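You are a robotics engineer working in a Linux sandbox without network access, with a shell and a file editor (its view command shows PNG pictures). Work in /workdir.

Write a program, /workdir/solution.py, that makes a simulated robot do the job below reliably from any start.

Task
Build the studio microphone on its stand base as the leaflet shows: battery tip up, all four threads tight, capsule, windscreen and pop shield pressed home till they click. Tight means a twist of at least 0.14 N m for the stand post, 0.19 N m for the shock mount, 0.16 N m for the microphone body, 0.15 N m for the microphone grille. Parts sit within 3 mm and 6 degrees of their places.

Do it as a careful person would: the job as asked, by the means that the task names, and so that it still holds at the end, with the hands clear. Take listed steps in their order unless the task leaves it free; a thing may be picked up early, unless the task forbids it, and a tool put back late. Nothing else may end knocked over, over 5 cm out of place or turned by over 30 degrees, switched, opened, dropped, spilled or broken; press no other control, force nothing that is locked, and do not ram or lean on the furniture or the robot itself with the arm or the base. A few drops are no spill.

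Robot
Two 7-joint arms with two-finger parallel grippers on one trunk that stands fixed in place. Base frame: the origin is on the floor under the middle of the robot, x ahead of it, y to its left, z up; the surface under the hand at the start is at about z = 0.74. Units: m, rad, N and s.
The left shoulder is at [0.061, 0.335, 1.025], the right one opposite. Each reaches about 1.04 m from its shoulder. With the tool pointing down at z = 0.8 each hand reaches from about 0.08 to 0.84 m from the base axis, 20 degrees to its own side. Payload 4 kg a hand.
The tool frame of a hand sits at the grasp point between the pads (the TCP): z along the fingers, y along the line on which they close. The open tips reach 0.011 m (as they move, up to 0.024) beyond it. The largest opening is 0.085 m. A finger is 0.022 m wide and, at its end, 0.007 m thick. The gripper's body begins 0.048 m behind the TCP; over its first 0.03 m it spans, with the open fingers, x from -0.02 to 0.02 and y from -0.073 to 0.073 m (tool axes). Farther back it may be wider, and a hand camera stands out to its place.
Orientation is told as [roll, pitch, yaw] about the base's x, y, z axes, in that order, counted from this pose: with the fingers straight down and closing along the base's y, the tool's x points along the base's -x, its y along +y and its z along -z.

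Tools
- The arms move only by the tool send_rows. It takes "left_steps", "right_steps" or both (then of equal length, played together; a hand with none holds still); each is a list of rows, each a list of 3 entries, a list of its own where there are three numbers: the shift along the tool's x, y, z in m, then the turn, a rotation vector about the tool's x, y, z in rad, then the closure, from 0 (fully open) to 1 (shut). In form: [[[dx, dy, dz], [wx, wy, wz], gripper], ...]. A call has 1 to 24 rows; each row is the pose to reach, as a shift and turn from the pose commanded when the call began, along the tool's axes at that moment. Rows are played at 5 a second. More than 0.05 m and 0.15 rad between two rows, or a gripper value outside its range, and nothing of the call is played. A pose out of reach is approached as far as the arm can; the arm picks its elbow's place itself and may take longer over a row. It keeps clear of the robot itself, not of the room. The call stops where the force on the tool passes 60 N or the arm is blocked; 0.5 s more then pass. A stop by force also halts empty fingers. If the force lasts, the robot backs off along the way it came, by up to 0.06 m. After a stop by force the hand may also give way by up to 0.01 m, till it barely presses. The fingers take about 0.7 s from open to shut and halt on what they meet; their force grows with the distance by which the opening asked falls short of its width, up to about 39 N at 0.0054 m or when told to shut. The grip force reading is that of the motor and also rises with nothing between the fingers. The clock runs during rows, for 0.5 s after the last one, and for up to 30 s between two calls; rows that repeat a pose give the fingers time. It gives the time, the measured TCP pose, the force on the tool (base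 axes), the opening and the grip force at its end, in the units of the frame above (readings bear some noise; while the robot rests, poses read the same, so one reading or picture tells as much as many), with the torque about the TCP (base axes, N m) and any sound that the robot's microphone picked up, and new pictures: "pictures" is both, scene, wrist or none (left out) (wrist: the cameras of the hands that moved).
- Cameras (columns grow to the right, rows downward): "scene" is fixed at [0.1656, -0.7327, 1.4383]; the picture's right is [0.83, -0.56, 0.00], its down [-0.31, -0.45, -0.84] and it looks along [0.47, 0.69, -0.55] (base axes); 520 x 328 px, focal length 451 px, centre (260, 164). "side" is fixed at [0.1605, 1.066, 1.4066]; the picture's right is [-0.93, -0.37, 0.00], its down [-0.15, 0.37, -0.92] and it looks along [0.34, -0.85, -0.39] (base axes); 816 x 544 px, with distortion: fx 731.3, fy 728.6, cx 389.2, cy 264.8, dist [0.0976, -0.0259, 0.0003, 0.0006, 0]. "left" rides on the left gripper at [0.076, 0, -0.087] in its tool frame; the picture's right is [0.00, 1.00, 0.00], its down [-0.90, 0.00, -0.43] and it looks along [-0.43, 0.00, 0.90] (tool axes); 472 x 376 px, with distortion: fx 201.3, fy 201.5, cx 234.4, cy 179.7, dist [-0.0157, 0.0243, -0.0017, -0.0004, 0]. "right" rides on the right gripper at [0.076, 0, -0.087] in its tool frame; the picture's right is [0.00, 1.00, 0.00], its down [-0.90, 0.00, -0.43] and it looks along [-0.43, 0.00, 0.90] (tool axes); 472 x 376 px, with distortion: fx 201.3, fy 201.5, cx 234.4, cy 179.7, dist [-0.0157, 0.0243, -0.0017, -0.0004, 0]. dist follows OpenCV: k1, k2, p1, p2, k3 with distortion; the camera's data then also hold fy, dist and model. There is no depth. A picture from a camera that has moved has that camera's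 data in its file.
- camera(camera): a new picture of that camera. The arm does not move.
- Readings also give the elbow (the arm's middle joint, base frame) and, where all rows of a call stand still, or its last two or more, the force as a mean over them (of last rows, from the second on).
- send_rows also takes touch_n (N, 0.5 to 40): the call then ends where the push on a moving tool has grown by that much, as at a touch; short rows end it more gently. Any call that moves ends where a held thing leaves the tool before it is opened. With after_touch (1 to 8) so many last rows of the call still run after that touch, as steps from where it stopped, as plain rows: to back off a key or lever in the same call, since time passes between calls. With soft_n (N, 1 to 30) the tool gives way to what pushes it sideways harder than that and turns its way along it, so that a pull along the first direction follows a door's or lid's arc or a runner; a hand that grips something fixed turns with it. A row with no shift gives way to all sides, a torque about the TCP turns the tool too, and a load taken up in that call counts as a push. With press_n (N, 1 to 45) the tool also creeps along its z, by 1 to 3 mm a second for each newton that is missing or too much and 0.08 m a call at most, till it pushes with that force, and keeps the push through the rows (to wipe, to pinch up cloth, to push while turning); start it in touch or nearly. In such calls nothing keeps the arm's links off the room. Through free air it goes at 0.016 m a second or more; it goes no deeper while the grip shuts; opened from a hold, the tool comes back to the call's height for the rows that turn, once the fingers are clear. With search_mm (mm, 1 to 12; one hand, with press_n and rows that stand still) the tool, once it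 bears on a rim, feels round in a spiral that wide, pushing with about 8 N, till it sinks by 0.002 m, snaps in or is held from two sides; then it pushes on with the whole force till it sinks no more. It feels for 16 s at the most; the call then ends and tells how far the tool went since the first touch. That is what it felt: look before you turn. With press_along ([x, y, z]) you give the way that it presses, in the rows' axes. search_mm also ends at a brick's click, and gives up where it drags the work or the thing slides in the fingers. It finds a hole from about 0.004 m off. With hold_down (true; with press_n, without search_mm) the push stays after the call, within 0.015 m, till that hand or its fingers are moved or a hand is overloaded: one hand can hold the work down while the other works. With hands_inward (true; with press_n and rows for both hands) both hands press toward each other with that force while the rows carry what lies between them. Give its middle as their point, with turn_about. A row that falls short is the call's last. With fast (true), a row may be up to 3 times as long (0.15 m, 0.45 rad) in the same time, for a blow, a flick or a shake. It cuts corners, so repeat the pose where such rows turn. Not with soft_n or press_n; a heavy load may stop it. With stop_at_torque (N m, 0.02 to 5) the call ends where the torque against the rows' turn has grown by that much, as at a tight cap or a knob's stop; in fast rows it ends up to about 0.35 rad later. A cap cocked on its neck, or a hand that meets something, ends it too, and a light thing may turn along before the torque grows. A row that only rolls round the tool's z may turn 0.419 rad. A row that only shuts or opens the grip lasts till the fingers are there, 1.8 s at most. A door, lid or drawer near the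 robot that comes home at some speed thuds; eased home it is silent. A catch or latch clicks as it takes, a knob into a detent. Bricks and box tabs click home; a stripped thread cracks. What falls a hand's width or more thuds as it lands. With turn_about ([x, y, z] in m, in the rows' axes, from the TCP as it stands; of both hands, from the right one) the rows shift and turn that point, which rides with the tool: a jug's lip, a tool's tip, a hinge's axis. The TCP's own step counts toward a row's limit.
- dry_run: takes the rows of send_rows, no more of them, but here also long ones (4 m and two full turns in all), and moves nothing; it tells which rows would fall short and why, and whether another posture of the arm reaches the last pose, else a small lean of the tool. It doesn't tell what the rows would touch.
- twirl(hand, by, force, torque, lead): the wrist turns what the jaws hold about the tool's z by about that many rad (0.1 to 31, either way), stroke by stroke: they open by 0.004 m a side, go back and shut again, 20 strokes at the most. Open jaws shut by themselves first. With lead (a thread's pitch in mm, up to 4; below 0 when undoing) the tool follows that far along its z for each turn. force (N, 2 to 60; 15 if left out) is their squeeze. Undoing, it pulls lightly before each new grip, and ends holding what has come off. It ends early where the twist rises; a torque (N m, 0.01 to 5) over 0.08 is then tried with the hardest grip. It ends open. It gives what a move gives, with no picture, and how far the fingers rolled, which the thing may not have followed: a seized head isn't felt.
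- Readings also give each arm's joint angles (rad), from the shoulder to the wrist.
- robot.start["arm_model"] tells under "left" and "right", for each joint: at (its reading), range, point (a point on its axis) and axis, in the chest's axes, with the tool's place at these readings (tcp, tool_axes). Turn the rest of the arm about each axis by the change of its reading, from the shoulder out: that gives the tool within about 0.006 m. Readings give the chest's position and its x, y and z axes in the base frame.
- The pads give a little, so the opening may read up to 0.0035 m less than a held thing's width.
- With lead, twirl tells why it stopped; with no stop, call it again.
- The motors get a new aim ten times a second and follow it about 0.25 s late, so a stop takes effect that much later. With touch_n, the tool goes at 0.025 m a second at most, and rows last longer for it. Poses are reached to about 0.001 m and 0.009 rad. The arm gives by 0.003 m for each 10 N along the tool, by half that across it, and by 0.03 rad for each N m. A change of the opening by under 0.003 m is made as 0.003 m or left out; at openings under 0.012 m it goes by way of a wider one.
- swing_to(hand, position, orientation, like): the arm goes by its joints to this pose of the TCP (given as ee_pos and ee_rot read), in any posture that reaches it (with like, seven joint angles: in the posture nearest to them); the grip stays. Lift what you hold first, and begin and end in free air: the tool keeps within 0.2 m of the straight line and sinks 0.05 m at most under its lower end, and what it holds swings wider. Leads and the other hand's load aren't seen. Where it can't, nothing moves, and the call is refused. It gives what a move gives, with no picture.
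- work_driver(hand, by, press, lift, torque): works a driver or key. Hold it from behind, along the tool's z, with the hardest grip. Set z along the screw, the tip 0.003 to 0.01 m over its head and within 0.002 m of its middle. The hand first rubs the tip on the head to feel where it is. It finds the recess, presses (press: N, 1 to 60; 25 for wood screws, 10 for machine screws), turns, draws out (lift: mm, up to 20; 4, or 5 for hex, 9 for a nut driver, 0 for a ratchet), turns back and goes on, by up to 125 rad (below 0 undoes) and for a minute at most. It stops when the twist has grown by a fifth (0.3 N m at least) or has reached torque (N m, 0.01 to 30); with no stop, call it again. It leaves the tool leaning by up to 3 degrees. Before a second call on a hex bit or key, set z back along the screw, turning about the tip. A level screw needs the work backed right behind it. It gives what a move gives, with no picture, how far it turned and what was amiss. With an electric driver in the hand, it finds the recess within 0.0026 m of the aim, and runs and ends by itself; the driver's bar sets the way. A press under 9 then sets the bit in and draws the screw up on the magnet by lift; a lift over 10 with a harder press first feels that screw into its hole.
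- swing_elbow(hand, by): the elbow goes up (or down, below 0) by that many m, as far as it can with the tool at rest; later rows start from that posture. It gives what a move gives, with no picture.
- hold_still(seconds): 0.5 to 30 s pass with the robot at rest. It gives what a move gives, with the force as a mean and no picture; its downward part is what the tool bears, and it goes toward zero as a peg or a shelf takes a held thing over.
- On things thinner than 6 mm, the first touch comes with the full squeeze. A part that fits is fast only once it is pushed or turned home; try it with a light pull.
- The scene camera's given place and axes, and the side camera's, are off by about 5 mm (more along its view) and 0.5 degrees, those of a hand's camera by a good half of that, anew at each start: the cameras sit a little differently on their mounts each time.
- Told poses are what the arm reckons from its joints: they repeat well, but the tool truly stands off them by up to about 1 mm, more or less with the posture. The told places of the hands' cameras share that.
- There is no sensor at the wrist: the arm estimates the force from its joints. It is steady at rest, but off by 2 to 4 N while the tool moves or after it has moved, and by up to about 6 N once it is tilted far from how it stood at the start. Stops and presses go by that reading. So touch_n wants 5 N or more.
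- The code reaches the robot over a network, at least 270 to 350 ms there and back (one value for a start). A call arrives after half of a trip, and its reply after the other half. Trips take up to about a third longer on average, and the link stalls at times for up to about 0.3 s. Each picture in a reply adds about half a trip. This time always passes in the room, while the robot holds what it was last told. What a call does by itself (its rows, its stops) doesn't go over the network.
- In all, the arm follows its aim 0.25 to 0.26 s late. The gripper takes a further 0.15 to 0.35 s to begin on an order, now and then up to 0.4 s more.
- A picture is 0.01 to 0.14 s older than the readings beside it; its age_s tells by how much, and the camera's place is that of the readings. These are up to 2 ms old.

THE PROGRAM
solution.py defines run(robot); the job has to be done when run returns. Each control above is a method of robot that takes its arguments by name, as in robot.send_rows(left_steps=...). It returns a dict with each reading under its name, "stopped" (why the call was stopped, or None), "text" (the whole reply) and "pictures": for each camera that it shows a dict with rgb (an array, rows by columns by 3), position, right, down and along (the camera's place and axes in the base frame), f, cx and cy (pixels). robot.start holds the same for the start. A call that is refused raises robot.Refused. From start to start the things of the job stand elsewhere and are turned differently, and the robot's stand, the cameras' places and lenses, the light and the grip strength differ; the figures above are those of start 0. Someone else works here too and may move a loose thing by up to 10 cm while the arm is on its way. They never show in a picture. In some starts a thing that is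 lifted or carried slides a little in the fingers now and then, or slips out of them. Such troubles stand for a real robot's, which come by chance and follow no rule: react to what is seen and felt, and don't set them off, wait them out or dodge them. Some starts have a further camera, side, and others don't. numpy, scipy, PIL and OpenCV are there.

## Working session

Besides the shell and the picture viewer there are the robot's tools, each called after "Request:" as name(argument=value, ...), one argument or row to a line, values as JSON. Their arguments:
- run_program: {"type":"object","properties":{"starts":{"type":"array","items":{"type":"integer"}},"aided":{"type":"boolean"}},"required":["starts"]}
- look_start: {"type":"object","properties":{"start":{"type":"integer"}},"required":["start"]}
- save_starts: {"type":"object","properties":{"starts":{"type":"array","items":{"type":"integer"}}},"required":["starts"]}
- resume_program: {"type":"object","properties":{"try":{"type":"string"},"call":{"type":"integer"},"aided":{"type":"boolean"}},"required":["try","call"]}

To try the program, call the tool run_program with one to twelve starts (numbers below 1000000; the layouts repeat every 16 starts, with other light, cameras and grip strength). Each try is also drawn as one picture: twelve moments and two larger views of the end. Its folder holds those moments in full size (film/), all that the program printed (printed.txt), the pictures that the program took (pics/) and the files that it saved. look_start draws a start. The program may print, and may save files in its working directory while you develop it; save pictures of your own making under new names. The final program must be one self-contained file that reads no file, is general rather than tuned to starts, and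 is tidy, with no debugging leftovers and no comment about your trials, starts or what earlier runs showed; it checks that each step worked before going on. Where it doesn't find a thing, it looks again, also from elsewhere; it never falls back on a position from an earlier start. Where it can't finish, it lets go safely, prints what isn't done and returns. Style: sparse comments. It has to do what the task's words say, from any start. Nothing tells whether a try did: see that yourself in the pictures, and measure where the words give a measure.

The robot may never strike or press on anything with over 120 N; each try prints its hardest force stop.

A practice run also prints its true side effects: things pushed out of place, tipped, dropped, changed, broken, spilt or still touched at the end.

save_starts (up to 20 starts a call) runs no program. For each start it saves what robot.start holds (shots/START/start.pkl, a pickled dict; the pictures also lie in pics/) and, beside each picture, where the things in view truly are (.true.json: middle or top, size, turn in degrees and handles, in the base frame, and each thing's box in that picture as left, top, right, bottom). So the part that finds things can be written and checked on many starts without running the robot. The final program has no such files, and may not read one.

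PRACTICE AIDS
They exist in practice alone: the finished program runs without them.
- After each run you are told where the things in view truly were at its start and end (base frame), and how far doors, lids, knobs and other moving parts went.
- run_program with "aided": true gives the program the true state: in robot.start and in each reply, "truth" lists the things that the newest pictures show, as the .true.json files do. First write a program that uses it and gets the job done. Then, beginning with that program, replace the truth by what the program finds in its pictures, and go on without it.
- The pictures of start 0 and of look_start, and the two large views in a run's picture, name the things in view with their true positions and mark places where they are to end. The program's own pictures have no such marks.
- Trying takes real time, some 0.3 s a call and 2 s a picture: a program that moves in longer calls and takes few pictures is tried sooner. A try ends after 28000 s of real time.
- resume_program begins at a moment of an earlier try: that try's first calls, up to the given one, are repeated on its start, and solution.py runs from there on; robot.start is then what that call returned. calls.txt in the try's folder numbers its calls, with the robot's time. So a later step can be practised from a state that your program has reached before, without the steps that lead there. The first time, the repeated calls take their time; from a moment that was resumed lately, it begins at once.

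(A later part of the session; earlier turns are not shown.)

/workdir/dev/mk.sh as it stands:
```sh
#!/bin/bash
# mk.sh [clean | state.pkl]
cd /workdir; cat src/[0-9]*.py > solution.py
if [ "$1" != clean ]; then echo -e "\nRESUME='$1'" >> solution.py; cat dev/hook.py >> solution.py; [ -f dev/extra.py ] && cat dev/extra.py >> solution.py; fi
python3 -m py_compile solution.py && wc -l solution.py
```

```bash
cd /workdir; cat src/7_job.py
```

```text
# ---------------------------------------------------------------- the job

# Two rounds of looks for each hand: x, y toward its own side, pitch, and yaw toward its own side.
SURVEYS = (((0.45, 0.26, 0, 15), (0.47, 0.02, 0, 0), (0.62, 0.08, -12, 0), (0.62, 0.30, -12, 20)),
           ((0.62, 0.45, -5, 40), (0.44, 0.40, 16, 40), (0.44, 0.12, 20, 10), (0.54, 0.12, 0, 90)))
SURVEY_HEIGHT = 1.02
SEARCH_ORDER = ("pop shield", "base", "windscreen", "shock mount", "body", "grille", "capsule",
                "battery", "post")
SLIDE, FLAT = [0.006, 0.006, 0, 0, 0, 0], [0.006, 0.006, 0, 0, 0, 0.1]
CLEAR = SAG + 0.015
CREEP = 0.002  # a row's length into a hole or out of it; a quicker pull can drag the base along
TIGHT, THREAD_TURN = 0.32, 17.5
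TANG_SWING = 0.0018  # toward the hand, as the leaning pop shield is drawn from its holder
PROBES = sorted(grid(*[np.arange(-3, 4) * 0.0017] * 2, [0]), key=norm)[:29]


class Job:
    def __init__(self, robot):
        self.robot, self.scene = robot, Scene()
        self.arms = {hand: Arm(robot, hand) for hand in SIDES}

    # ------------------------------------------------------------ moving

    def travel(self, arm, p, R):
        for other in self.arms.values():
            if other is not arm:
                self.park(other)
        self.drive(arm, p, R)

    def drive(self, arm, p, R):
        arm.mend_posture()
        for _ in range(4):
            if not arm.play(*plan_route(self.scene, arm, p, R)) and LOAD_SHIFTED not in arm.stopped:
                raise Trouble(f"the {arm.hand} arm was stopped on its way: {arm.stopped}")
            arm.mend_posture()
            if norm(p - arm.p) < 0.012 and norm(R - arm.R).max() < 0.05:
                return
        raise Trouble(f"the {arm.hand} arm did not get there")

    def park(self, arm):
        p = np.array([0.54, 0.6 * arm.side, 1.1])
        if norm(p - arm.p) > 0.03:
            self.drive(arm, p, turn(UP * 1.3 * arm.side) @ TOOL_DOWN)

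    # ------------------------------------------------------------ seeing

    def look(self, arm):
        reply = self.robot.camera(camera=arm.hand)
        arm.listen(reply)
        view = View(reply["pictures"][arm.hand], arm.correction, arm.gap)
        if self.scene.mat:
            view.classify(self.scene.mat)
        return view

    def look_around(self, poses):
        views = []
        for arm in self.arms.values():
            for x, y, pitch, yaw in poses:
                R = Rotation.from_euler("yz", [pitch, yaw * arm.side], degrees=True).as_matrix()
                with suppress(NoWay):
                    self.travel(arm, np.array([x, y * arm.side, SURVEY_HEIGHT]), R @ TOOL_DOWN)
                    views.append(self.look(arm))
        return views

    def lost(self):
        parts = self.scene.parts
        return [parts[name] for name in SEARCH_ORDER if name in parts and parts[name].p is None]

    def survey(self):
        """Look over the desk for the parts whose places are not known."""
        scene, views = self.scene, []
        for poses, least in zip(SURVEYS, (2.5 * SURE, SURE)):
            if not self.lost():
                return
            views += self.look_around(poses)
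            if not scene.mat:
                scene.find_mat(views)
                for view in views:
                    view.classify(scene.mat)
            for part in self.lost():
                part.p, part.R = Fit(scene, part, views).find(least)
            if scene.mat.clutter is None and not self.lost():
                scene.map_clutter(views)

    def review(self, views, target):
        """Bring the target up to date, dropping views that the newest one does not bear out."""
        scene = self.scene
        if target.name == "pop shield":
            holder = scene.holder
            holder.p, _ = Fit(scene, holder, views).adjust(holder.p, holder.R, [0.004, 0.004, 0, 0, 0, 0])
        pose, newest = Fit(scene, target, views).find(), Fit(scene, target, views[-1:])
        if len(views) > 1:
            doubted = pose[0] is None or newest.quality(*pose) < 2 * SURE
            own = newest.find() if doubted else newest.adjust(*pose, SLIDE)
            if pose[0] is None or own[0] is None or norm(own[0] - pose[0]) > 0.004:
                del views[:-1]
                pose = own
        target.p, target.R = pose

    def review_neighbours(self, views, target, around):
        """Bring the parts near a place up to date; those that have gone are lost."""
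        for part in self.scene.things(target):
            if part.grip and part.round and norm(part.middle - around) < 0.2:
                fit = Fit(self.scene, part, views)
                if fit.in_sight():
                    pose = fit.adjust(part.p, part.R, FLAT, part.middle)
                    quality = fit.quality(*pose)
                    found = fit.find() if quality < SURE else pose
                    part.p, part.R = pose if found[0] is None and quality > 0 else found

    def calibrate(self, arm):
        """Find how the camera sits on its mount from how the base seems to move between views."""
        base, views = self.scene.base, []
        for roll, height, x, y in ((-2.1, 0.2, 0, 0), (-2.1, 0.1, 0, 0.06), (0, 0.1, -0.06, 0),
                                   (0, 0.2, 0, 0), (2.1, 0.2, 0, 0), (2.1, 0.1, 0, -0.06)):
            R = arm.upright(base.p, roll)
            self.travel(arm, base.p + R @ [x, y, -height], R)
            views.append(self.look(arm))
        prior = np.eye(6, 8) / np.array([0.003, 0.003, 0.004, 0.006, 0.006, 0.006])[:, None]
        for _ in range(3):
            rows, misses = [prior], [-prior[:, :6] @ arm.correction]
            for view in views:
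                fit = Fit(self.scene, base, [view])
                p, base.R = fit.adjust(base.p, base.R, [0.006, 0.006, 0.006, 0, 0, 0.1])
                if fit.quality(p, base.R) < 2 * SURE or norm(p - base.p) > 0.025:
                    base.p = None
                    raise Trouble("the base is not where it was")
                ray = p + DISC_TOP * UP - view.p
                weight = (np.eye(3) - 0.8 * np.outer(unit(ray), unit(ray))) / 0.0002
                rows.append(weight @ np.c_[-view.R, -np.cross(view.R.T, ray).T, np.eye(3, 2)])
                misses.append(weight @ (p - base.p))
            change = np.linalg.lstsq(np.concatenate(rows), np.concatenate(misses), rcond=None)[0]
            arm.correction = arm.correction + change[:6]
            base.p = base.p + [*change[6:], 0]
            for view in views:
                view.aim(arm.correction)
        arm.calibrated = True

    def locate_base(self, arm):
        """Place the base by two views from opposite sides, whose errors cancel."""
        base, views = self.scene.base, []
        rolls = [arm.upright(base.p, roll) for roll in (-np.pi / 2, np.pi / 2)]
        for R in sorted(rolls, key=lambda R: norm(R - arm.R).sum()):
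            self.travel(arm, base.p + UP * (base.length + 0.06), R)
            views.append(self.look(arm))
        fit = Fit(self.scene, base, views)
        pose = fit.adjust(base.p, base.R, FLAT)
        if fit.quality(*pose) < 2 * SURE or base.moved_by(*pose) > 0.008:
            base.p, base.R = fit.find()
            raise Trouble("the base is not where it was")
        base.p, base.R = pose

    def check_hold(self, arm):
        """Before a part goes in: see that the base has stayed. The grip hardly feels the soft
        windscreen, so that is looked for as well."""
        part, base, views = arm.load.part, self.scene.base, [self.look(arm)]
        fit = Fit(self.scene, base, views)
        pose = fit.adjust(base.p, base.R, FLAT)
        if fit.quality(*pose) < SURE or base.moved_by(*pose) > 0.006:
            pose = fit.find()
            if pose[0] is not None:
                base.p, base.R = pose
            raise Trouble("the base is not where it was")
        if arm.load.soft:
            fit = Fit(self.scene, part, views)
            if fit.quality(*fit.adjust(part.p, part.R, [0.001, 0.001, 0.004, 0, 0, 0])) < SURE:
                arm.load = part.p = None
                raise Slipped("the windscreen slipped out of the fingers")

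    # ------------------------------------------------------------ handling

    def approach(self, part, failed):
        """Bring a hand before the part, with a grasp planned on looks from nearby and from there."""
        views, searches = [], 0
        for _ in range(14):
            if part.p is None or (self.lost() and searches < 2):
                searches += 1
                self.survey()
            if part.p is None:
                raise Trouble(f"the {part.name} was not found")
            grasp = plan_grasp(self.scene, self.arms, part, failed)
            if grasp is None:
                part.p = None
                raise Trouble(f"the {part.name} is out of the hands' reach")
            arm = grasp.arm
            there = norm(grasp.before - arm.p) < 0.03 and norm(grasp.R - arm.R).max() < 0.4
            try:
                self.travel(arm, *((grasp.before, grasp.R) if views else plan_side_view(self.scene, grasp)))
            except NoWay:
                failed.append(grasp)
                continue
            if there and len(views) == 2:
                return grasp
            views = views[-1:] + [self.look(arm)]
            self.review(views, part)
            if searches < 2:
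                self.review_neighbours(views, part, grasp.p)
            if part.p is None:
                views = []
        raise Trouble(f"the {part.name} could not be made out")

    def close_on(self, grasp):
        arm = grasp.arm
        arm.grip(grasp.width - FOAM_SQUEEZE if grasp.soft else 0)
        if not grasp.holds():
            raise Trouble(f"the fingers did not close on the {grasp.part.name}")

    def reach(self, grasp, p, R):
        """Put the open fingers round the part."""
        arm = grasp.arm
        arm.grip(grasp.opening)
        arm.settle_at(p - STAND_OFF * R[:, 2], R)
        arm.move(p, R, 0.005, touch_n=10)
        if norm(p - arm.p) > 0.004:
            raise Trouble(f"the hand met something near the {grasp.part.name}")

    def is_there(self, grasp):
        """With the open fingers in place: whether the part is still between them."""
        part = grasp.part
        fit = Fit(self.scene, part, [self.look(grasp.arm)])
        p, R = fit.adjust(part.p, part.R, SLIDE)
        return fit.area(p, R) < 500 or (fit.quality(p, R) > SURE / 2 and norm(p - part.p) < 0.012)

    def pick(self, grasp):
        arm, part = grasp.arm, grasp.part
        self.reach(grasp, grasp.p, grasp.R)
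        if not self.is_there(grasp):
            raise Trouble(f"the {part.name} is no longer where it was")
        self.close_on(grasp)
        if grasp.use == FIT and part.round:
            arm.grip(grasp.width + 0.008)
            arm.move(grasp.p, rolled(grasp.R, np.pi / 2))
            self.close_on(grasp)
            part.p, part.R = np.r_[arm.p[:2], part.p[2]], np.eye(3)
        grasp.fix(arm.p, arm.R)
        arm.load = grasp
        if not arm.move(arm.p + 0.03 * UP, stride=0.01):
            raise Trouble(f"the {part.name} did not come up")

    def let_go(self, arm, opening):
        """Open the fingers and draw them back."""
        arm.load = None
        arm.grip(min(opening, WIDEST))
        arm.move(arm.p - STAND_OFF * arm.R[:, 2])
        arm.grip(WIDEST)

    def set_down(self, grasp):
        arm, part = grasp.arm, grasp.part
        place = plan_place(self.scene, self.arms, grasp)
        if place is None:
            raise Trouble(f"there is no room for the {part.name}")
        p, R = grasp.holding(*place)
        self.travel(arm, p + 0.025 * UP, R)
        arm.lower(p - 0.009 * UP, R, 0.003, 14 if part is self.scene.base else 5)
        part.p, part.R = place
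        if grasp.use == STAND:
            part.stood.append(part.p)
        self.let_go(arm, grasp.width + 0.02)

    def put_anywhere(self, arm):
        """Lower the load straight down till it bears, and let go."""
        part = arm.load.part
        arm.lower(np.r_[arm.p[:2], DESK], arm.R, 0.005, 6)
        arm.load = part.p = None

    def empty_hands(self):
        """After a step that went wrong: set down what is held, and draw the hands back."""
        for arm in self.arms.values():
            if arm.load:
                self.attempt(self.set_down, arm.load)
            if arm.load:
                self.attempt(self.put_anywhere, arm)
            if arm.closure > 0:
                self.attempt(self.let_go, arm, arm.gap + 0.012)

    def fetch(self, part):
        """Take the part in the grasp that fits it, standing it up first if need be; the base is
        only set down in its working place."""
        failed = []
        for _ in range(10):
            grasp = self.approach(part, failed)
            try:
                self.pick(grasp)
                if grasp.use == FIT:
                    return grasp
                self.set_down(grasp)
                failed.clear()
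                if part is self.scene.base:
                    return grasp
            except Trouble as trouble:
                print(trouble)
                failed.append(grasp)
                self.empty_hands()
        raise Trouble(f"the {part.name} could not be taken")

    # ------------------------------------------------------------ fitting

    def probe(self, arm, p, R, over, inside):
        """Lower the load till the tool is about at p, trying nearby if it lands on a rim. A load
        that has slid in the fingers stops early even in its hole, so depths are also compared;
        one that stops above the highest rim has slid too far, and needs a new grip."""
        self.travel(arm, p + UP * (over + CLEAR), R)
        offsets, heights = list(PROBES), []
        while offsets and len(heights) < 2 * len(PROBES):
            offset = offsets.pop(0)
            arm.settle_at(np.r_[p[:2], arm.p[2]] + offset, R)
            bears = arm.lower(p + offset - 0.004 * UP, R, CREEP)
            height = arm.p[2] - p[2]
            if self.popped() or not (bears or arm.load.soft) or height > over + 0.005:
                break
            if height < inside or (heights and height < heights[-1][0] - 0.003):
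                return
            if heights and height > heights[-1][0] + 0.003:
                offsets.insert(0, heights[-1][1])
            heights.append((height, offset))
            arm.move(arm.p + (inside + 0.005) * UP, R, CREEP)
        arm.move(np.r_[arm.p[:2], p[2] + over + CLEAR], R, CREEP)
        raise Trouble(f"the {arm.load.part.name} did not go in")

    def feel_in(self, arm, p, R, over):
        """Lower the pop shield till the tool is about at p, and let the tool feel for the slot
        if the tang lands on its rim. False if it does not sink near there."""
        self.travel(arm, p + UP * (over + CLEAR), R)
        arm.settle_at(p + UP * (over + CLEAR), R)
        arm.lower(p - 0.004 * UP, R, CREEP)
        landed = arm.p[2]
        if landed - p[2] > SEATS["pop shield"].inside:
            arm.press(9, 0.4, search_mm=6)
        return norm(arm.p[:2] - p[:2]) < 0.0075 and arm.p[2] < max(p[2] + over - 0.005, landed - 0.01)

    def present(self, grasp, over):
        """Bring the part near its seat; returns the tool's pose that will seat it."""
        arm, part = grasp.arm, grasp.part
        p, R = grasp.holding(*self.scene.seat(part))
        if part.round:
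            Rs = rolled(grasp.R, np.linspace(-np.pi, np.pi, 13))
            q, strain = arm.solve(np.tile(p, (13, 1)), Rs)
            strain += SEATS[part.name].pitch * np.maximum(-q[:, 6], 0)
            R = frame(-UP, Rs[np.argmin(strain + 0.1 * norm(Rs - grasp.R).max(axis=1))][:, 0])
        self.travel(arm, p + UP * (over + CLEAR) + 0.05 * self.scene.base.R[:, 0], R)
        self.check_hold(arm)
        arm.heard = arm.heard.replace("snap", "")
        return p, R

    def popped(self):
        """Whether a catch has been heard to let go."""
        return any("pop" in arm.heard for arm in self.arms.values())

    def screw(self, grasp):
        """Turn the part, stroke by stroke; True once it is tight. A rise of the twist before the
        thread has run out only counts if it comes again."""
        arm, turned, rises = grasp.arm, 0, 0
        for _ in range(13):
            reply = self.robot.twirl(hand=arm.hand, by=max(float(arm.q[6]), 0) + HALF_STROKE, force=15,
                                     torque=TIGHT, lead=SEATS[grasp.part.name].pitch)
            arm.read(reply)
            turned += reply["fingers rolled"]
            rises = rises + 1 if "twist" in arm.stopped else 0
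            if rises >= (1 if turned > THREAD_TURN else 2):
                return True
            if arm.stopped and not rises:
                break
            arm.grip(grasp.width + 0.008)
            arm.roll_wrist(HALF_STROKE)
        return False

    def push_home(self, arm, part):
        """Feel for the part's top with the fingertips, and press on it if it has yet to click.
        Returns how far the top then is above its place."""
        seat, R = SEATS[part.name], frame(-UP, arm.R[:, 0])
        top = self.scene.base.p + UP * (seat.bottom + part.length + tip_reach(seat.feeler))
        arm.grip(seat.feeler)
        arm.move(np.r_[top[:2], arm.p[2]], R)
        for share in (0.7, 1, 0):
            arm.lower(top - 0.007 * UP, R, 0.004, 6)
            excess = arm.p[2] - top[2]
            if not share * seat.push or "snap" in arm.heard or not -0.005 < excess < 0.012:
                break
            arm.press(share * seat.push, 2)
            arm.move(arm.p + 0.01 * UP, R)
        arm.move(top + 0.04 * UP, R)
        arm.grip(WIDEST)
        return excess

    def take_off(self, grasp):
        """Lift a part that sits badly off its seat again."""
        arm, part, pitch = grasp.arm, grasp.part, SEATS[grasp.part.name].pitch
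        if pitch:
            arm.read(self.robot.twirl(hand=arm.hand, by=-8 * np.pi, force=30, lead=-pitch))
        self.close_on(grasp)
        if arm.move(arm.p + 0.06 * UP, stride=CREEP, touch_n=9):
            arm.load = grasp
            grasp.follow()

    def fit(self, grasp):
        """Put a round part on the microphone, and screw or press it home."""
        arm, part, scene, seat = grasp.arm, grasp.part, self.scene, SEATS[grasp.part.name]
        over, grasp.opening = scene.base.length - seat.bottom, grasp.width + 0.016
        p, R = self.present(grasp, over)
        try:
            self.probe(arm, p, R, over, seat.inside)
        except Slipped as slip:
            print(slip)
        held, arm.load = bool(arm.load), None
        part.p, part.R = scene.seat(part)
        for _ in range(3):
            tight = held and seat.pitch and self.screw(grasp)
            self.let_go(arm, grasp.width + 0.008)
            excess = self.push_home(arm, part)
            if excess < -0.005:
                part.p = None
                raise Trouble(f"the {part.name} did not stay on")
            if excess < 0.002 and (tight or not seat.pitch) and ("snap" in arm.heard or not seat.push):
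                return
            print(f"the {part.name} is not home yet")
            part.p = scene.seat(part)[0] + excess * UP
            self.reach(grasp, p + excess * UP, R)
            self.close_on(grasp)
            held = True
        self.take_off(grasp)
        raise Trouble(f"the {part.name} would not go home")

    def plug_in(self, grasp):
        """Put the pop shield's tang in its socket, and press till it clicks."""
        arm, part, seat = grasp.arm, grasp.part, SEATS[grasp.part.name]
        over, outward = seat.joint - seat.bottom, self.scene.base.R[:, 0]
        p, R = self.present(grasp, over)
        aim = p = p - TANG_SWING * outward
        with suppress(Slipped):
            for _ in range(3):
                if self.feel_in(arm, aim, R, over):
                    arm.press(seat.push, 2)
                if "snap" in arm.heard:
                    break
                aim = p - 0.004 * np.sign((arm.p - p) @ outward) * outward
                arm.move(np.r_[arm.p[:2], p[2] + over + CLEAR], R, CREEP, touch_n=12)
        if "snap" not in arm.heard:
            raise Trouble("the pop shield did not click home")
        part.p, part.R = self.scene.seat(part)
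        self.let_go(arm, grasp.width + 0.012)

    def advance(self):
        """Do the next step."""
        scene, base = self.scene, self.scene.base
        if self.popped() and self.remaining()[0] == "grille":
            print("the capsule has come off")
            scene.lose_last()
        for arm in self.arms.values():
            arm.heard = ""
        self.survey()
        if base not in scene.fitted or base.p is None or not scene.stands(base):
            self.fetch(base)
            scene.fitted += [base] * (base not in scene.fitted)
        for arm in self.arms.values():
            if not arm.calibrated:
                self.calibrate(arm)
        self.locate_base(self.arms[FITTER])
        part = scene.parts[self.remaining()[0]]
        (self.fit if part.round else self.plug_in)(self.fetch(part))
        scene.join(part)

    def remaining(self):
        done = [part.name for part in self.scene.fitted]
        return [name for name in SEATS if name not in done]

    def attempt(self, action, *arguments):
        """False if the action failed in any way; the hands can then still be emptied."""
        try:
            action(*arguments)
        except Exception as trouble:
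            print(trouble)
            return False
        return True


def run(robot):
    job, setbacks = Job(robot), 0
    while job.remaining() and setbacks < 6:
        if job.attempt(job.advance):
            setbacks = 0
        else:
            setbacks += 1
            job.empty_hands()
    for arm in job.arms.values():
        job.attempt(job.park, arm)
    if job.remaining():
        print("Not fitted:", ", ".join(job.remaining()))
```

```bash
cd /workdir; cat dev/extra_drop.py; cat dev/hook.py; for s in 1005 1006 1011; do echo "=== $s"; grep -n "FORCED DROP" runs/057_start$s/log.txt; cat runs/057_start$s/printed.txt | cut -c1-200 | tail -25; done
```

```text
# forced drops (practice only)
RNG=np.random.default_rng(); DROPS={'shield':0,'other':0}
_drive0=Job.drive
def _dropping(s,arm,p,R):
    if arm.load:
        name=arm.load.part.name; kind='shield' if name=='pop shield' else 'other'
        if name!='base' and DROPS[kind]<(1 if kind=='shield' else 2) and (kind=='shield' or RNG.random()<0.08):
            DROPS[kind]+=1; arm.mend_posture(); ps,Rs=plan_route(s.scene,arm,p,R); k=1+int(RNG.random()*(len(ps)-1))
            arm.play(ps[:k],Rs[:k]); g=arm.load; log('FORCED DROP',name,k,len(ps),mm(g.part.middle))
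            c=arm.closure; arm.load=None; arm.grip(g.width+.004+.004*g.soft); arm.play(arm.p[None],arm.R[None]); arm.load=g; arm.closure=c; arm.play(arm.p[None],arm.R[None])
    return _drive0(s,arm,p,R)
Job.drive=_dropping


# ================= dev hooks
import pickle, time, traceback, os
FULL={'base':'stand base','post':'stand post','shock mount':'shock mount','body':'microphone body','battery':'microphone battery','capsule':'microphone capsule','grille':'microphone grille','windscreen':'foam windscreen','pop shield':'pop shield'}
VERBOSE=False; LOG=open('log.txt','a'); TRUTH={}; ST={'n':0,'t':0}
_print=print
def log(*a):
    with np.printoptions(precision=3,suppress=True,linewidth=200): _print('%3d %4.0f'%(ST['n'],ST['t']),*a,file=LOG,flush=True)
def print(*a):
    log('PRINT',*a); _print(*[str(x)[:150] for x in a])
    if isinstance(a[0],Exception) and not isinstance(a[0],Trouble): log('TRACE',traceback.format_exc())
def mm(v): return '('+' '.join('%.1f'%(x*1e3) for x in np.ravel(v))+')'
class Spy:
    def __init__(s,r): s.r=r; s.start=r.start; s.Refused=r.Refused
    def __getattr__(s,name):
        def call(**kw):
            ST['n']+=1; o=getattr(s.r,name)(**kw); ST['t']=o.get('time_s',ST['t'])
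            if name=='camera':
                TRUTH.clear()
                for t in o.get('truth') or []: TRUTH[t['name']]=t
                ST['truth']=dict(TRUTH)
            extra=[l[:130].replace('; the commanded pose is now the measured one','') for l in o['text'].split('\n') if not l.startswith(('left_','right_','chest','time_s','stops so far')) and 'joints allow' not in l and 'as much as was asked' not in l]
            if name=='twirl':
                ST['tw']=ST.get('tw',0)+o['fingers rolled']
                if o['stopped'] or VERBOSE: log('    twirl %.1f sum %.1f'%(o['fingers rolled'],ST.pop('tw')),np.array(o['right_joint angles']),o['stopped'],o.get('right_ft_torque'),[l for l in extra if l.startswith('heard')])
            elif extra and name not in('camera','swing_elbow'): log('   ',name,extra)
            return o
        return call
def err(part,p=None,R=None):
    t=TRUTH.get(FULL[part.name]); p=part.p if p is None else p; R=part.R if R is None else R
    if p is None: return 'LOST'+(' true %s tilt %d'%(t['centre'],t['tilt']) if t else '')
    L=.036 if part.name=='base' else part.length; m=p+R[:,2]*L/2; tilt=np.degrees(angle_between(R[:,2],UP))
    s='at %s tilt %.0f'%(mm(m),tilt)
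    if t:
        s+=' err %s dtilt %.0f'%(mm(m-t['centre']),tilt-t['tilt'])
        if part.name=='base': s+=' dyaw %.1f'%((np.degrees(np.arctan2(R[1,0],R[0,0]))-t['yaw']+90+180)%360-180)
    return s
def after(cls,name,fn):
    old=getattr(cls,name)
    def new(s,*a,**k):
        r=old(s,*a,**k); fn(s,r,*a,**k); return r
    setattr(cls,name,new)
def before(cls,name,fn):
    old=getattr(cls,name)
    def new(s,*a,**k):
        fn(s,*a,**k); return old(s,*a,**k)
    setattr(cls,name,new)
def _read(s,reply): s.force=np.array(reply[s.hand+'_ft_force']); s.torque=np.array(reply[s.hand+'_ft_torque'])
before(Arm,'read',_read)
def _look(s,v,arm):
    pickle.dump(dict(n=ST['n'],hand=arm.hand,gap=arm.gap,corr=arm.correction,truth=ST.get('truth'),mat=s.scene.mat and (s.scene.mat.p,s.scene.mat.R),parts={n:(t.p,t.R) for n,t in s.scene.parts.items()},load=arm.load and arm.load.part.name),open('looks.pkl','ab'))
after(Job,'look',_look)
before(Job,'look_around',lambda s,*a,**k:log('survey for:',[n for n,t in s.scene.parts.items() if t.p is None]))
def _rev(s,r,v,t):
    q=Fit(s.scene,t,v).quality(t.p,t.R) if t.p is not None else 0
    log('review',len(v),t.name,err(t),'q %.1f'%q,[n for n,o in s.scene.parts.items() if o.p is None and o is not t] or '')
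after(Job,'review',_rev)
after(Job,'calibrate',lambda s,r,a:log('calib',a.hand,mm(a.correction),err(s.scene.base)))
after(Job,'locate_base',lambda s,r,*a,**k:log('tower',err(s.scene.base)))
def _there(s,g):
    part=g.part; v=s.look(g.arm); fit=Fit(s.scene,part,[v]); p,R=fit.adjust(part.p,part.R,[.006,.006,0,0,0,0])
    log('there',fit.area(p,R),'q %.2f'%fit.quality(p,R),'d %.1f'%(norm(p-part.p)*1e3)); s.look=lambda arm:v
    try: return _is(s,g)
    finally: del s.look
_is=Job.is_there; Job.is_there=_there
after(Job,'check_hold',lambda s,r,a:log('hold',err(a.load.part).split('err')[-1]))
after(Job,'feel_in',lambda s,r,a,p,*k:log('feel_in',r,mm((a.p-p)@s.scene.base.R)))
after(Job,'push_home',lambda s,r,*a:log('felt',mm(r)))
before(Job,'pick',lambda s,g:log('pick',g.part.name,g.arm.hand[0],'FSLX'[g.use],'a%.0f lean %.0f m%.0f w%.0f'%(np.degrees(angle_between(-g.R[:,2],g.part.axis)),np.degrees(angle_between(-g.R[:,2],UP)),(g.opening-g.width)*500,g.width*1e3)))
after(Job,'close_on',lambda s,r,g:(abs(g.arm.gap-g.width)>.0012 or norm(g.arm.force)>6) and log('    gap %.1f F'%(g.arm.gap*1e3),g.arm.force))
def _drive(s,r,arm,p,R):
    q=arm.solve(arm.p[None],arm.R[None])[0][0]
    if abs(q[6]-arm.q[6])>.5: log('    posture',arm.hand,arm.q,'model',q)
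after(Job,'drive',_drive)
def _move(s,r,p,R=None,stride=0,**k):
    if 'touch_n' in k and not r: log('    touch at %+.1f F'%((s.p-p)[2]*1e3),s.force)
after(Arm,'move',_move)
after(Arm,'press',lambda s,r,f,*a,**k:log('    press',f,mm(s.p),s.force))
after(Job,'set_down',lambda s,r,g:log('set',g.part.name,mm(g.part.p)))
def _save(s):
    st=dict(scene=s.scene,arms={h:{k:v for k,v in vars(a).items() if k!='robot'} for h,a in s.arms.items()})
    class P(pickle.Pickler):
        def reducer_override(p,o):
            if type(o).__name__ in('Scene','Thing','Piece','Mat'): return (str,(type(o).__name__,)) if False else (dict,((('__cls',type(o).__name__),),),None,None,iter(vars(o).items()))
            return NotImplemented
    P(open('state%03d.pkl'%ST['n'],'wb')).dump(st); log('== step',s.remaining()[0])
before(Job,'advance',_save)
def _revive(o,memo):
    if isinstance(o,dict) and '__cls' in o:
        if id(o) not in memo:
            memo[id(o)]=x=object.__new__(globals()[o['__cls']])
            for k,v in o.items():
                if k!='__cls': setattr(x,k,_revive(v,memo))
        return memo[id(o)]
    if isinstance(o,dict): return {k:_revive(v,memo) for k,v in o.items()}
    if isinstance(o,list): return [_revive(v,memo) for v in o]
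    return o
_run=run
def run(robot):
    t0=time.time(); robot=Spy(robot)
    try:
        if RESUME:
            raw=pickle.load(open(RESUME,'rb')); st=_revive(raw,{}); ST['n']=int(RESUME[-7:-4])
            def init(s,r):
                s.robot=r; s.scene=st['scene']; s.arms={}
                for n,t in s.scene.parts.items():
                    t.shape(t.pieces); t.stood=getattr(t,'stood',[])
                    if n!='base': t.grip=GRIPS[n]; t.shape(SHAPES[n])
                for h in SIDES: s.arms[h]=a=object.__new__(Arm); vars(a).update(st['arms'][h]); a.robot=r; a.calibrated=a.correction.any()
            Job.__init__=init
        _run(robot)
    except Exception:
        log(traceback.format_exc()); _print(traceback.format_exc()[-600:])
    log('end real %.0f cpu %.0f'%(time.time()-t0,time.process_time()))
=== 1005
115:489 1452 FORCED DROP grille 3 6 (399.1 -48.3 1004.6)
the grille slipped out of the fingers
the grille did not stay on
the grille was not found
the grille was not found
the grille was not found
the grille was not found
the grille was not found
Not fitted: grille, windscreen, pop shield
=== 1006
29:145  376 FORCED DROP post 1 6 (477.0 -74.2 842.0)
89:431 1242 FORCED DROP body 5 6 (439.9 -42.2 920.5)
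the post slipped out of the fingers
the post did not stay on
the body slipped out of the fingers
the body did not stay on
the body is no longer where it was
the body is no longer where it was
the body could not be made out
the fingers did not close on the body
the body could not be made out
the fingers did not close on the body
the body could not be made out
the fingers did not close on the body
the body could not be made out
the body is no longer where it was
the body could not be made out
Not fitted: body, battery, capsule, grille, windscreen, pop shield
=== 1011
24:122  315 FORCED DROP post 3 8 (360.0 -55.2 842.1)
the post slipped out of the fingers
the post did not stay on
the post was not found
the post was not found
the post was not found
the post was not found
the post was not found
Not fitted: post, shock mount, body, battery, capsule, grille, windscreen, pop shield
```

```bash
cd /workdir; export OMP_NUM_THREADS=1 OPENBLAS_NUM_THREADS=1; dev/mk.sh clean; grep -n "open(\|pickle\|RESUME\|truth\|FORCED" solution.py; head -c 1500 solution.py; echo; sed -n 1,40p dev/mock.py | cut -c1-220
```

```text
1733 solution.py
"""Build the studio microphone on its stand base.

The wrist cameras find the parts by fitting solid models to the colours they see. The base is
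set flat on the free strip of desk; each part is stood up, taken from above, and screwed or
pressed onto it. Lengths are in metres, except in the tables of shapes, which are in mm.
"""
from contextlib import suppress
from dataclasses import dataclass

import cv2
import numpy as np
from scipy.spatial.transform import Rotation

DESK, MAT, TRUNK = 0.740, 0.752, 0.15
UP = np.array([0.0, 0.0, 1.0])
TOOL_DOWN = np.diag([-1.0, 1.0, -1.0])
SIDES = {"left": 1, "right": -1}
ROUND = np.arange(0, 360, 15)


class Trouble(Exception):
    """A step did not work."""


class Slipped(Trouble):
    """A part has left the fingers."""


class NoWay(Trouble):
    """No route leads to a pose."""


# ---------------------------------------------------------------- geometry

def norm(v):
    return np.linalg.norm(v, axis=-1)


def unit(v):
    return v / np.maximum(norm(v), 1e-9)[..., None]


def turn(vector):
    return Rotation.from_rotvec(vector).as_matrix()


def angle_between(a, b):
    return np.arccos(np.clip(np.sum(a * b, axis=-1), -1, 1))


def swing(a, b):
    """The shortest turn from direction a to direction b, as a rotation vector."""
    return unit(np.cross(a, b)) * angle_between(a, b)


def rolled(R, angle):
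    return R @ turn(UP * np.asarray(angle)[..., None])


def heading(angle):
    return np.stack([np.cos(angle), np.sin(angle), np.zero
"""kinematic mock: python3 dev/mock.py first last [slip_prob] [n_moved] ; ideal label pictures"""
from sl import *
import copy, traceback, builtins, os
class Refused(Exception): pass
def mat_of(s):
    f=f'/workdir/dev/mat{s}.pkl'
    if not os.path.exists(f): m=REALMAT(views(s)); pickle.dump((m.p,m.R),open(f,'wb'))
    m=object.__new__(REALMAT); m.p,m.R=pickle.load(open(f,'rb')); m.leaflet_normal=np.array([-np.cos(LEAFLET_LEAN),0,np.sin(LEAFLET_LEAN)]); return m
REALMAT=S.Mat
class Mock:
    Refused=Refused
    def __init__(s,seed,slip=0,moved=0):
        s.rng=np.random.default_rng(seed); L=seed%16; s.slip=slip; s.notes=[]; s.n=0
        s.start=pickle.load(open(f'/workdir/shots/{L}/start.pkl','rb')); mat=mat_of(L); S.Mat=lambda v:mat
        s.sc=sc=Scene(); sc.find_mat(None); s.arms={h:Arm(s,h) for h in SIDES}; s.held={}; s.snapped=set()
        for n,(p,R) in pickle.load(open(f'/workdir/dev/fit{L}.pkl','rb')).items(): sc.parts[n].p,sc.parts[n].R=p,R
        sh=sc.parts['pop shield']; sh.p,sh.R=sc.holder.p,sc.holder.R
        for t in sc.parts.values():
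            if t is not sh: s.rest(t)
        for n in s.rng.choice([n for n in SHAPES if n!='pop shield'],moved,replace=False): s.throw(sc.parts[n],.1,False)
    def note(s,*a):
        t=' '.join(map(str,a))
        if not s.notes or s.notes[-1].split(':',1)[1][:13]!=t[:13]: s.notes.append('%d:%s'%(s.n,t))
    def rest(s,t):
        R=t.R; m=t.middle
        if t.round: R=frame(R[:,2],UP+[.01,.003,0])
        st=R[:,np.abs(R[2]).argmax()]; R=turn(swing(st*np.sign(st[2]),UP))@R
        t.R=R; t.p=Fit(s.sc,t,[]).settle(m-R[:,2]*t.length/2,R) if 0 else Fit.settle(types.SimpleNamespace(thing=t,scene=s.sc),m-R[:,2]*t.length/2,R)
    def throw(s,t,far,tumble):
        m0,R0=t.middle,t.R
        for k in range(400):
            R=R0
            if tumble and t.name!='base': R=frame(heading(s.rng.uniform(0,7)),-UP) if s.rng.random()<.75 or not t.round else [np.eye(3),TOOL_DOWN][s.rng.integers(2)]
            t.R=R; t.p=m0+heading(s.rng.uniform(0,7))*far*(1+k/100)*s.rng.random()**.5-R[:,2]*t.length/2; s.rest(t)
            sk=placed(t.skin,t.p,t.R); loc=s.sc.mat.local(sk)
            if s.sc.clearance(np.pad(sk,((0,0),(0,1))),t)>.001 and loc[:,0].min()>DESK_EDGE and np.abs(loc[:,1]).max()<.4 and (np.ptp(s.sc.height(sk,t))==0): return
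    def reply(s,stopped=None,text=''):
        o={'stopped':stopped,'text':text}
        for h,a in s.arms.items():
            o.update({h+'_ee_pos':a.p,h+'_ee_rot':Rotation.from_matrix(a.R@TOOL_DOWN).as_euler('xyz'),h+'_joint angles':a.q,h+'_finger_gap':a.gap,h+'_ft_force':np.zeros(3),h+'_ft_torque':np.zeros(3)})
```

```bash
cd /workdir; for r in 052 053 054 056; do for d in runs/${r}_*; do grep -h -B2 "PRINT.*slipped" $d/log.txt | cut -c1-150 | grep -v "^--" | tail -n +1 | awk -v d=$d '{print substr(d,6) ": " $0}'; done; done | grep -v "PRINT" | cut -c1-170 | head -70
```

```text
052_start153: 353 1099 there 1182 q 2.69 d 1.7
052_start153: 356 1105     send_rows ['stopped in row 6 (right hand): the held thing left the tool']
052_start157:  31   77 there 22702 q 2.81 d 0.3
052_start157:  34   84     send_rows ['stopped in row 8 (right hand): the held thing left the tool']
052_start157: 346  995 there 7785 q 2.07 d 2.7
052_start157: 348 1000     send_rows ['stopped in row 5 (right hand): the held thing left the tool']
052_start158: 281  892 there 8759 q 2.53 d 2.9
052_start158: 283  897     send_rows ['stopped in row 5 (right hand): the held thing left the tool']
054_start178:  31   81 there 23147 q 3.61 d 1.1
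054_start178:  34   89     send_rows ['stopped in row 13 (right hand): the held thing left the tool']
054_start182: 576 1693     send_rows ['stopped in row 1 (right hand): the held thing left the tool']
054_start182: 576 1693     gap 47.6 F [0.1 1.9 2.2]
056_start186: 326  924 there 8239 q 3.07 d 0.5
056_start186: 329  932     send_rows ['stopped in row 10 (left hand): the held thing left the tool']
056_start187: 206  591 there 7779 q 2.51 d 1.5
056_start187: 208  596     send_rows ['stopped in row 5 (right hand): the held thing left the tool']
056_start188: 194  543 there 7210 q 2.82 d 1.9
056_start188: 199  555     send_rows ['stopped in row 5 (right hand): the held thing left the tool']
056_start188: 436 1266 there 2204 q 2.47 d 0.8
056_start188: 438 1270     send_rows ['stopped in row 5 (right hand): the held thing left the tool']
056_start189: 636 1878     gap 49.9 F [ 0.4 -1.1  2. ]
056_start189: 637 1880     send_rows ['stopped in row 5 (right hand): the held thing left the tool']
056_start190: 113  276 there 2108 q 1.91 d 2.8
056_start190: 115  280     send_rows ['stopped in row 5 (right hand): the held thing left the tool']
056_start206:  95  246 there 2903 q 2.32 d 1.1
056_start206:  98  254     send_rows ['stopped in row 10 (right hand): the held thing left the tool']
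056_start206: 301  912 there 8722 q 2.55 d 1.9
056_start206: 304  920     send_rows ['stopped in row 6 (right hand): the held thing left the tool']
056_start206: 334  996 there 7147 q 2.03 d 2.3
056_start206: 336 1000     send_rows ['stopped in row 5 (right hand): the held thing left the tool']
```

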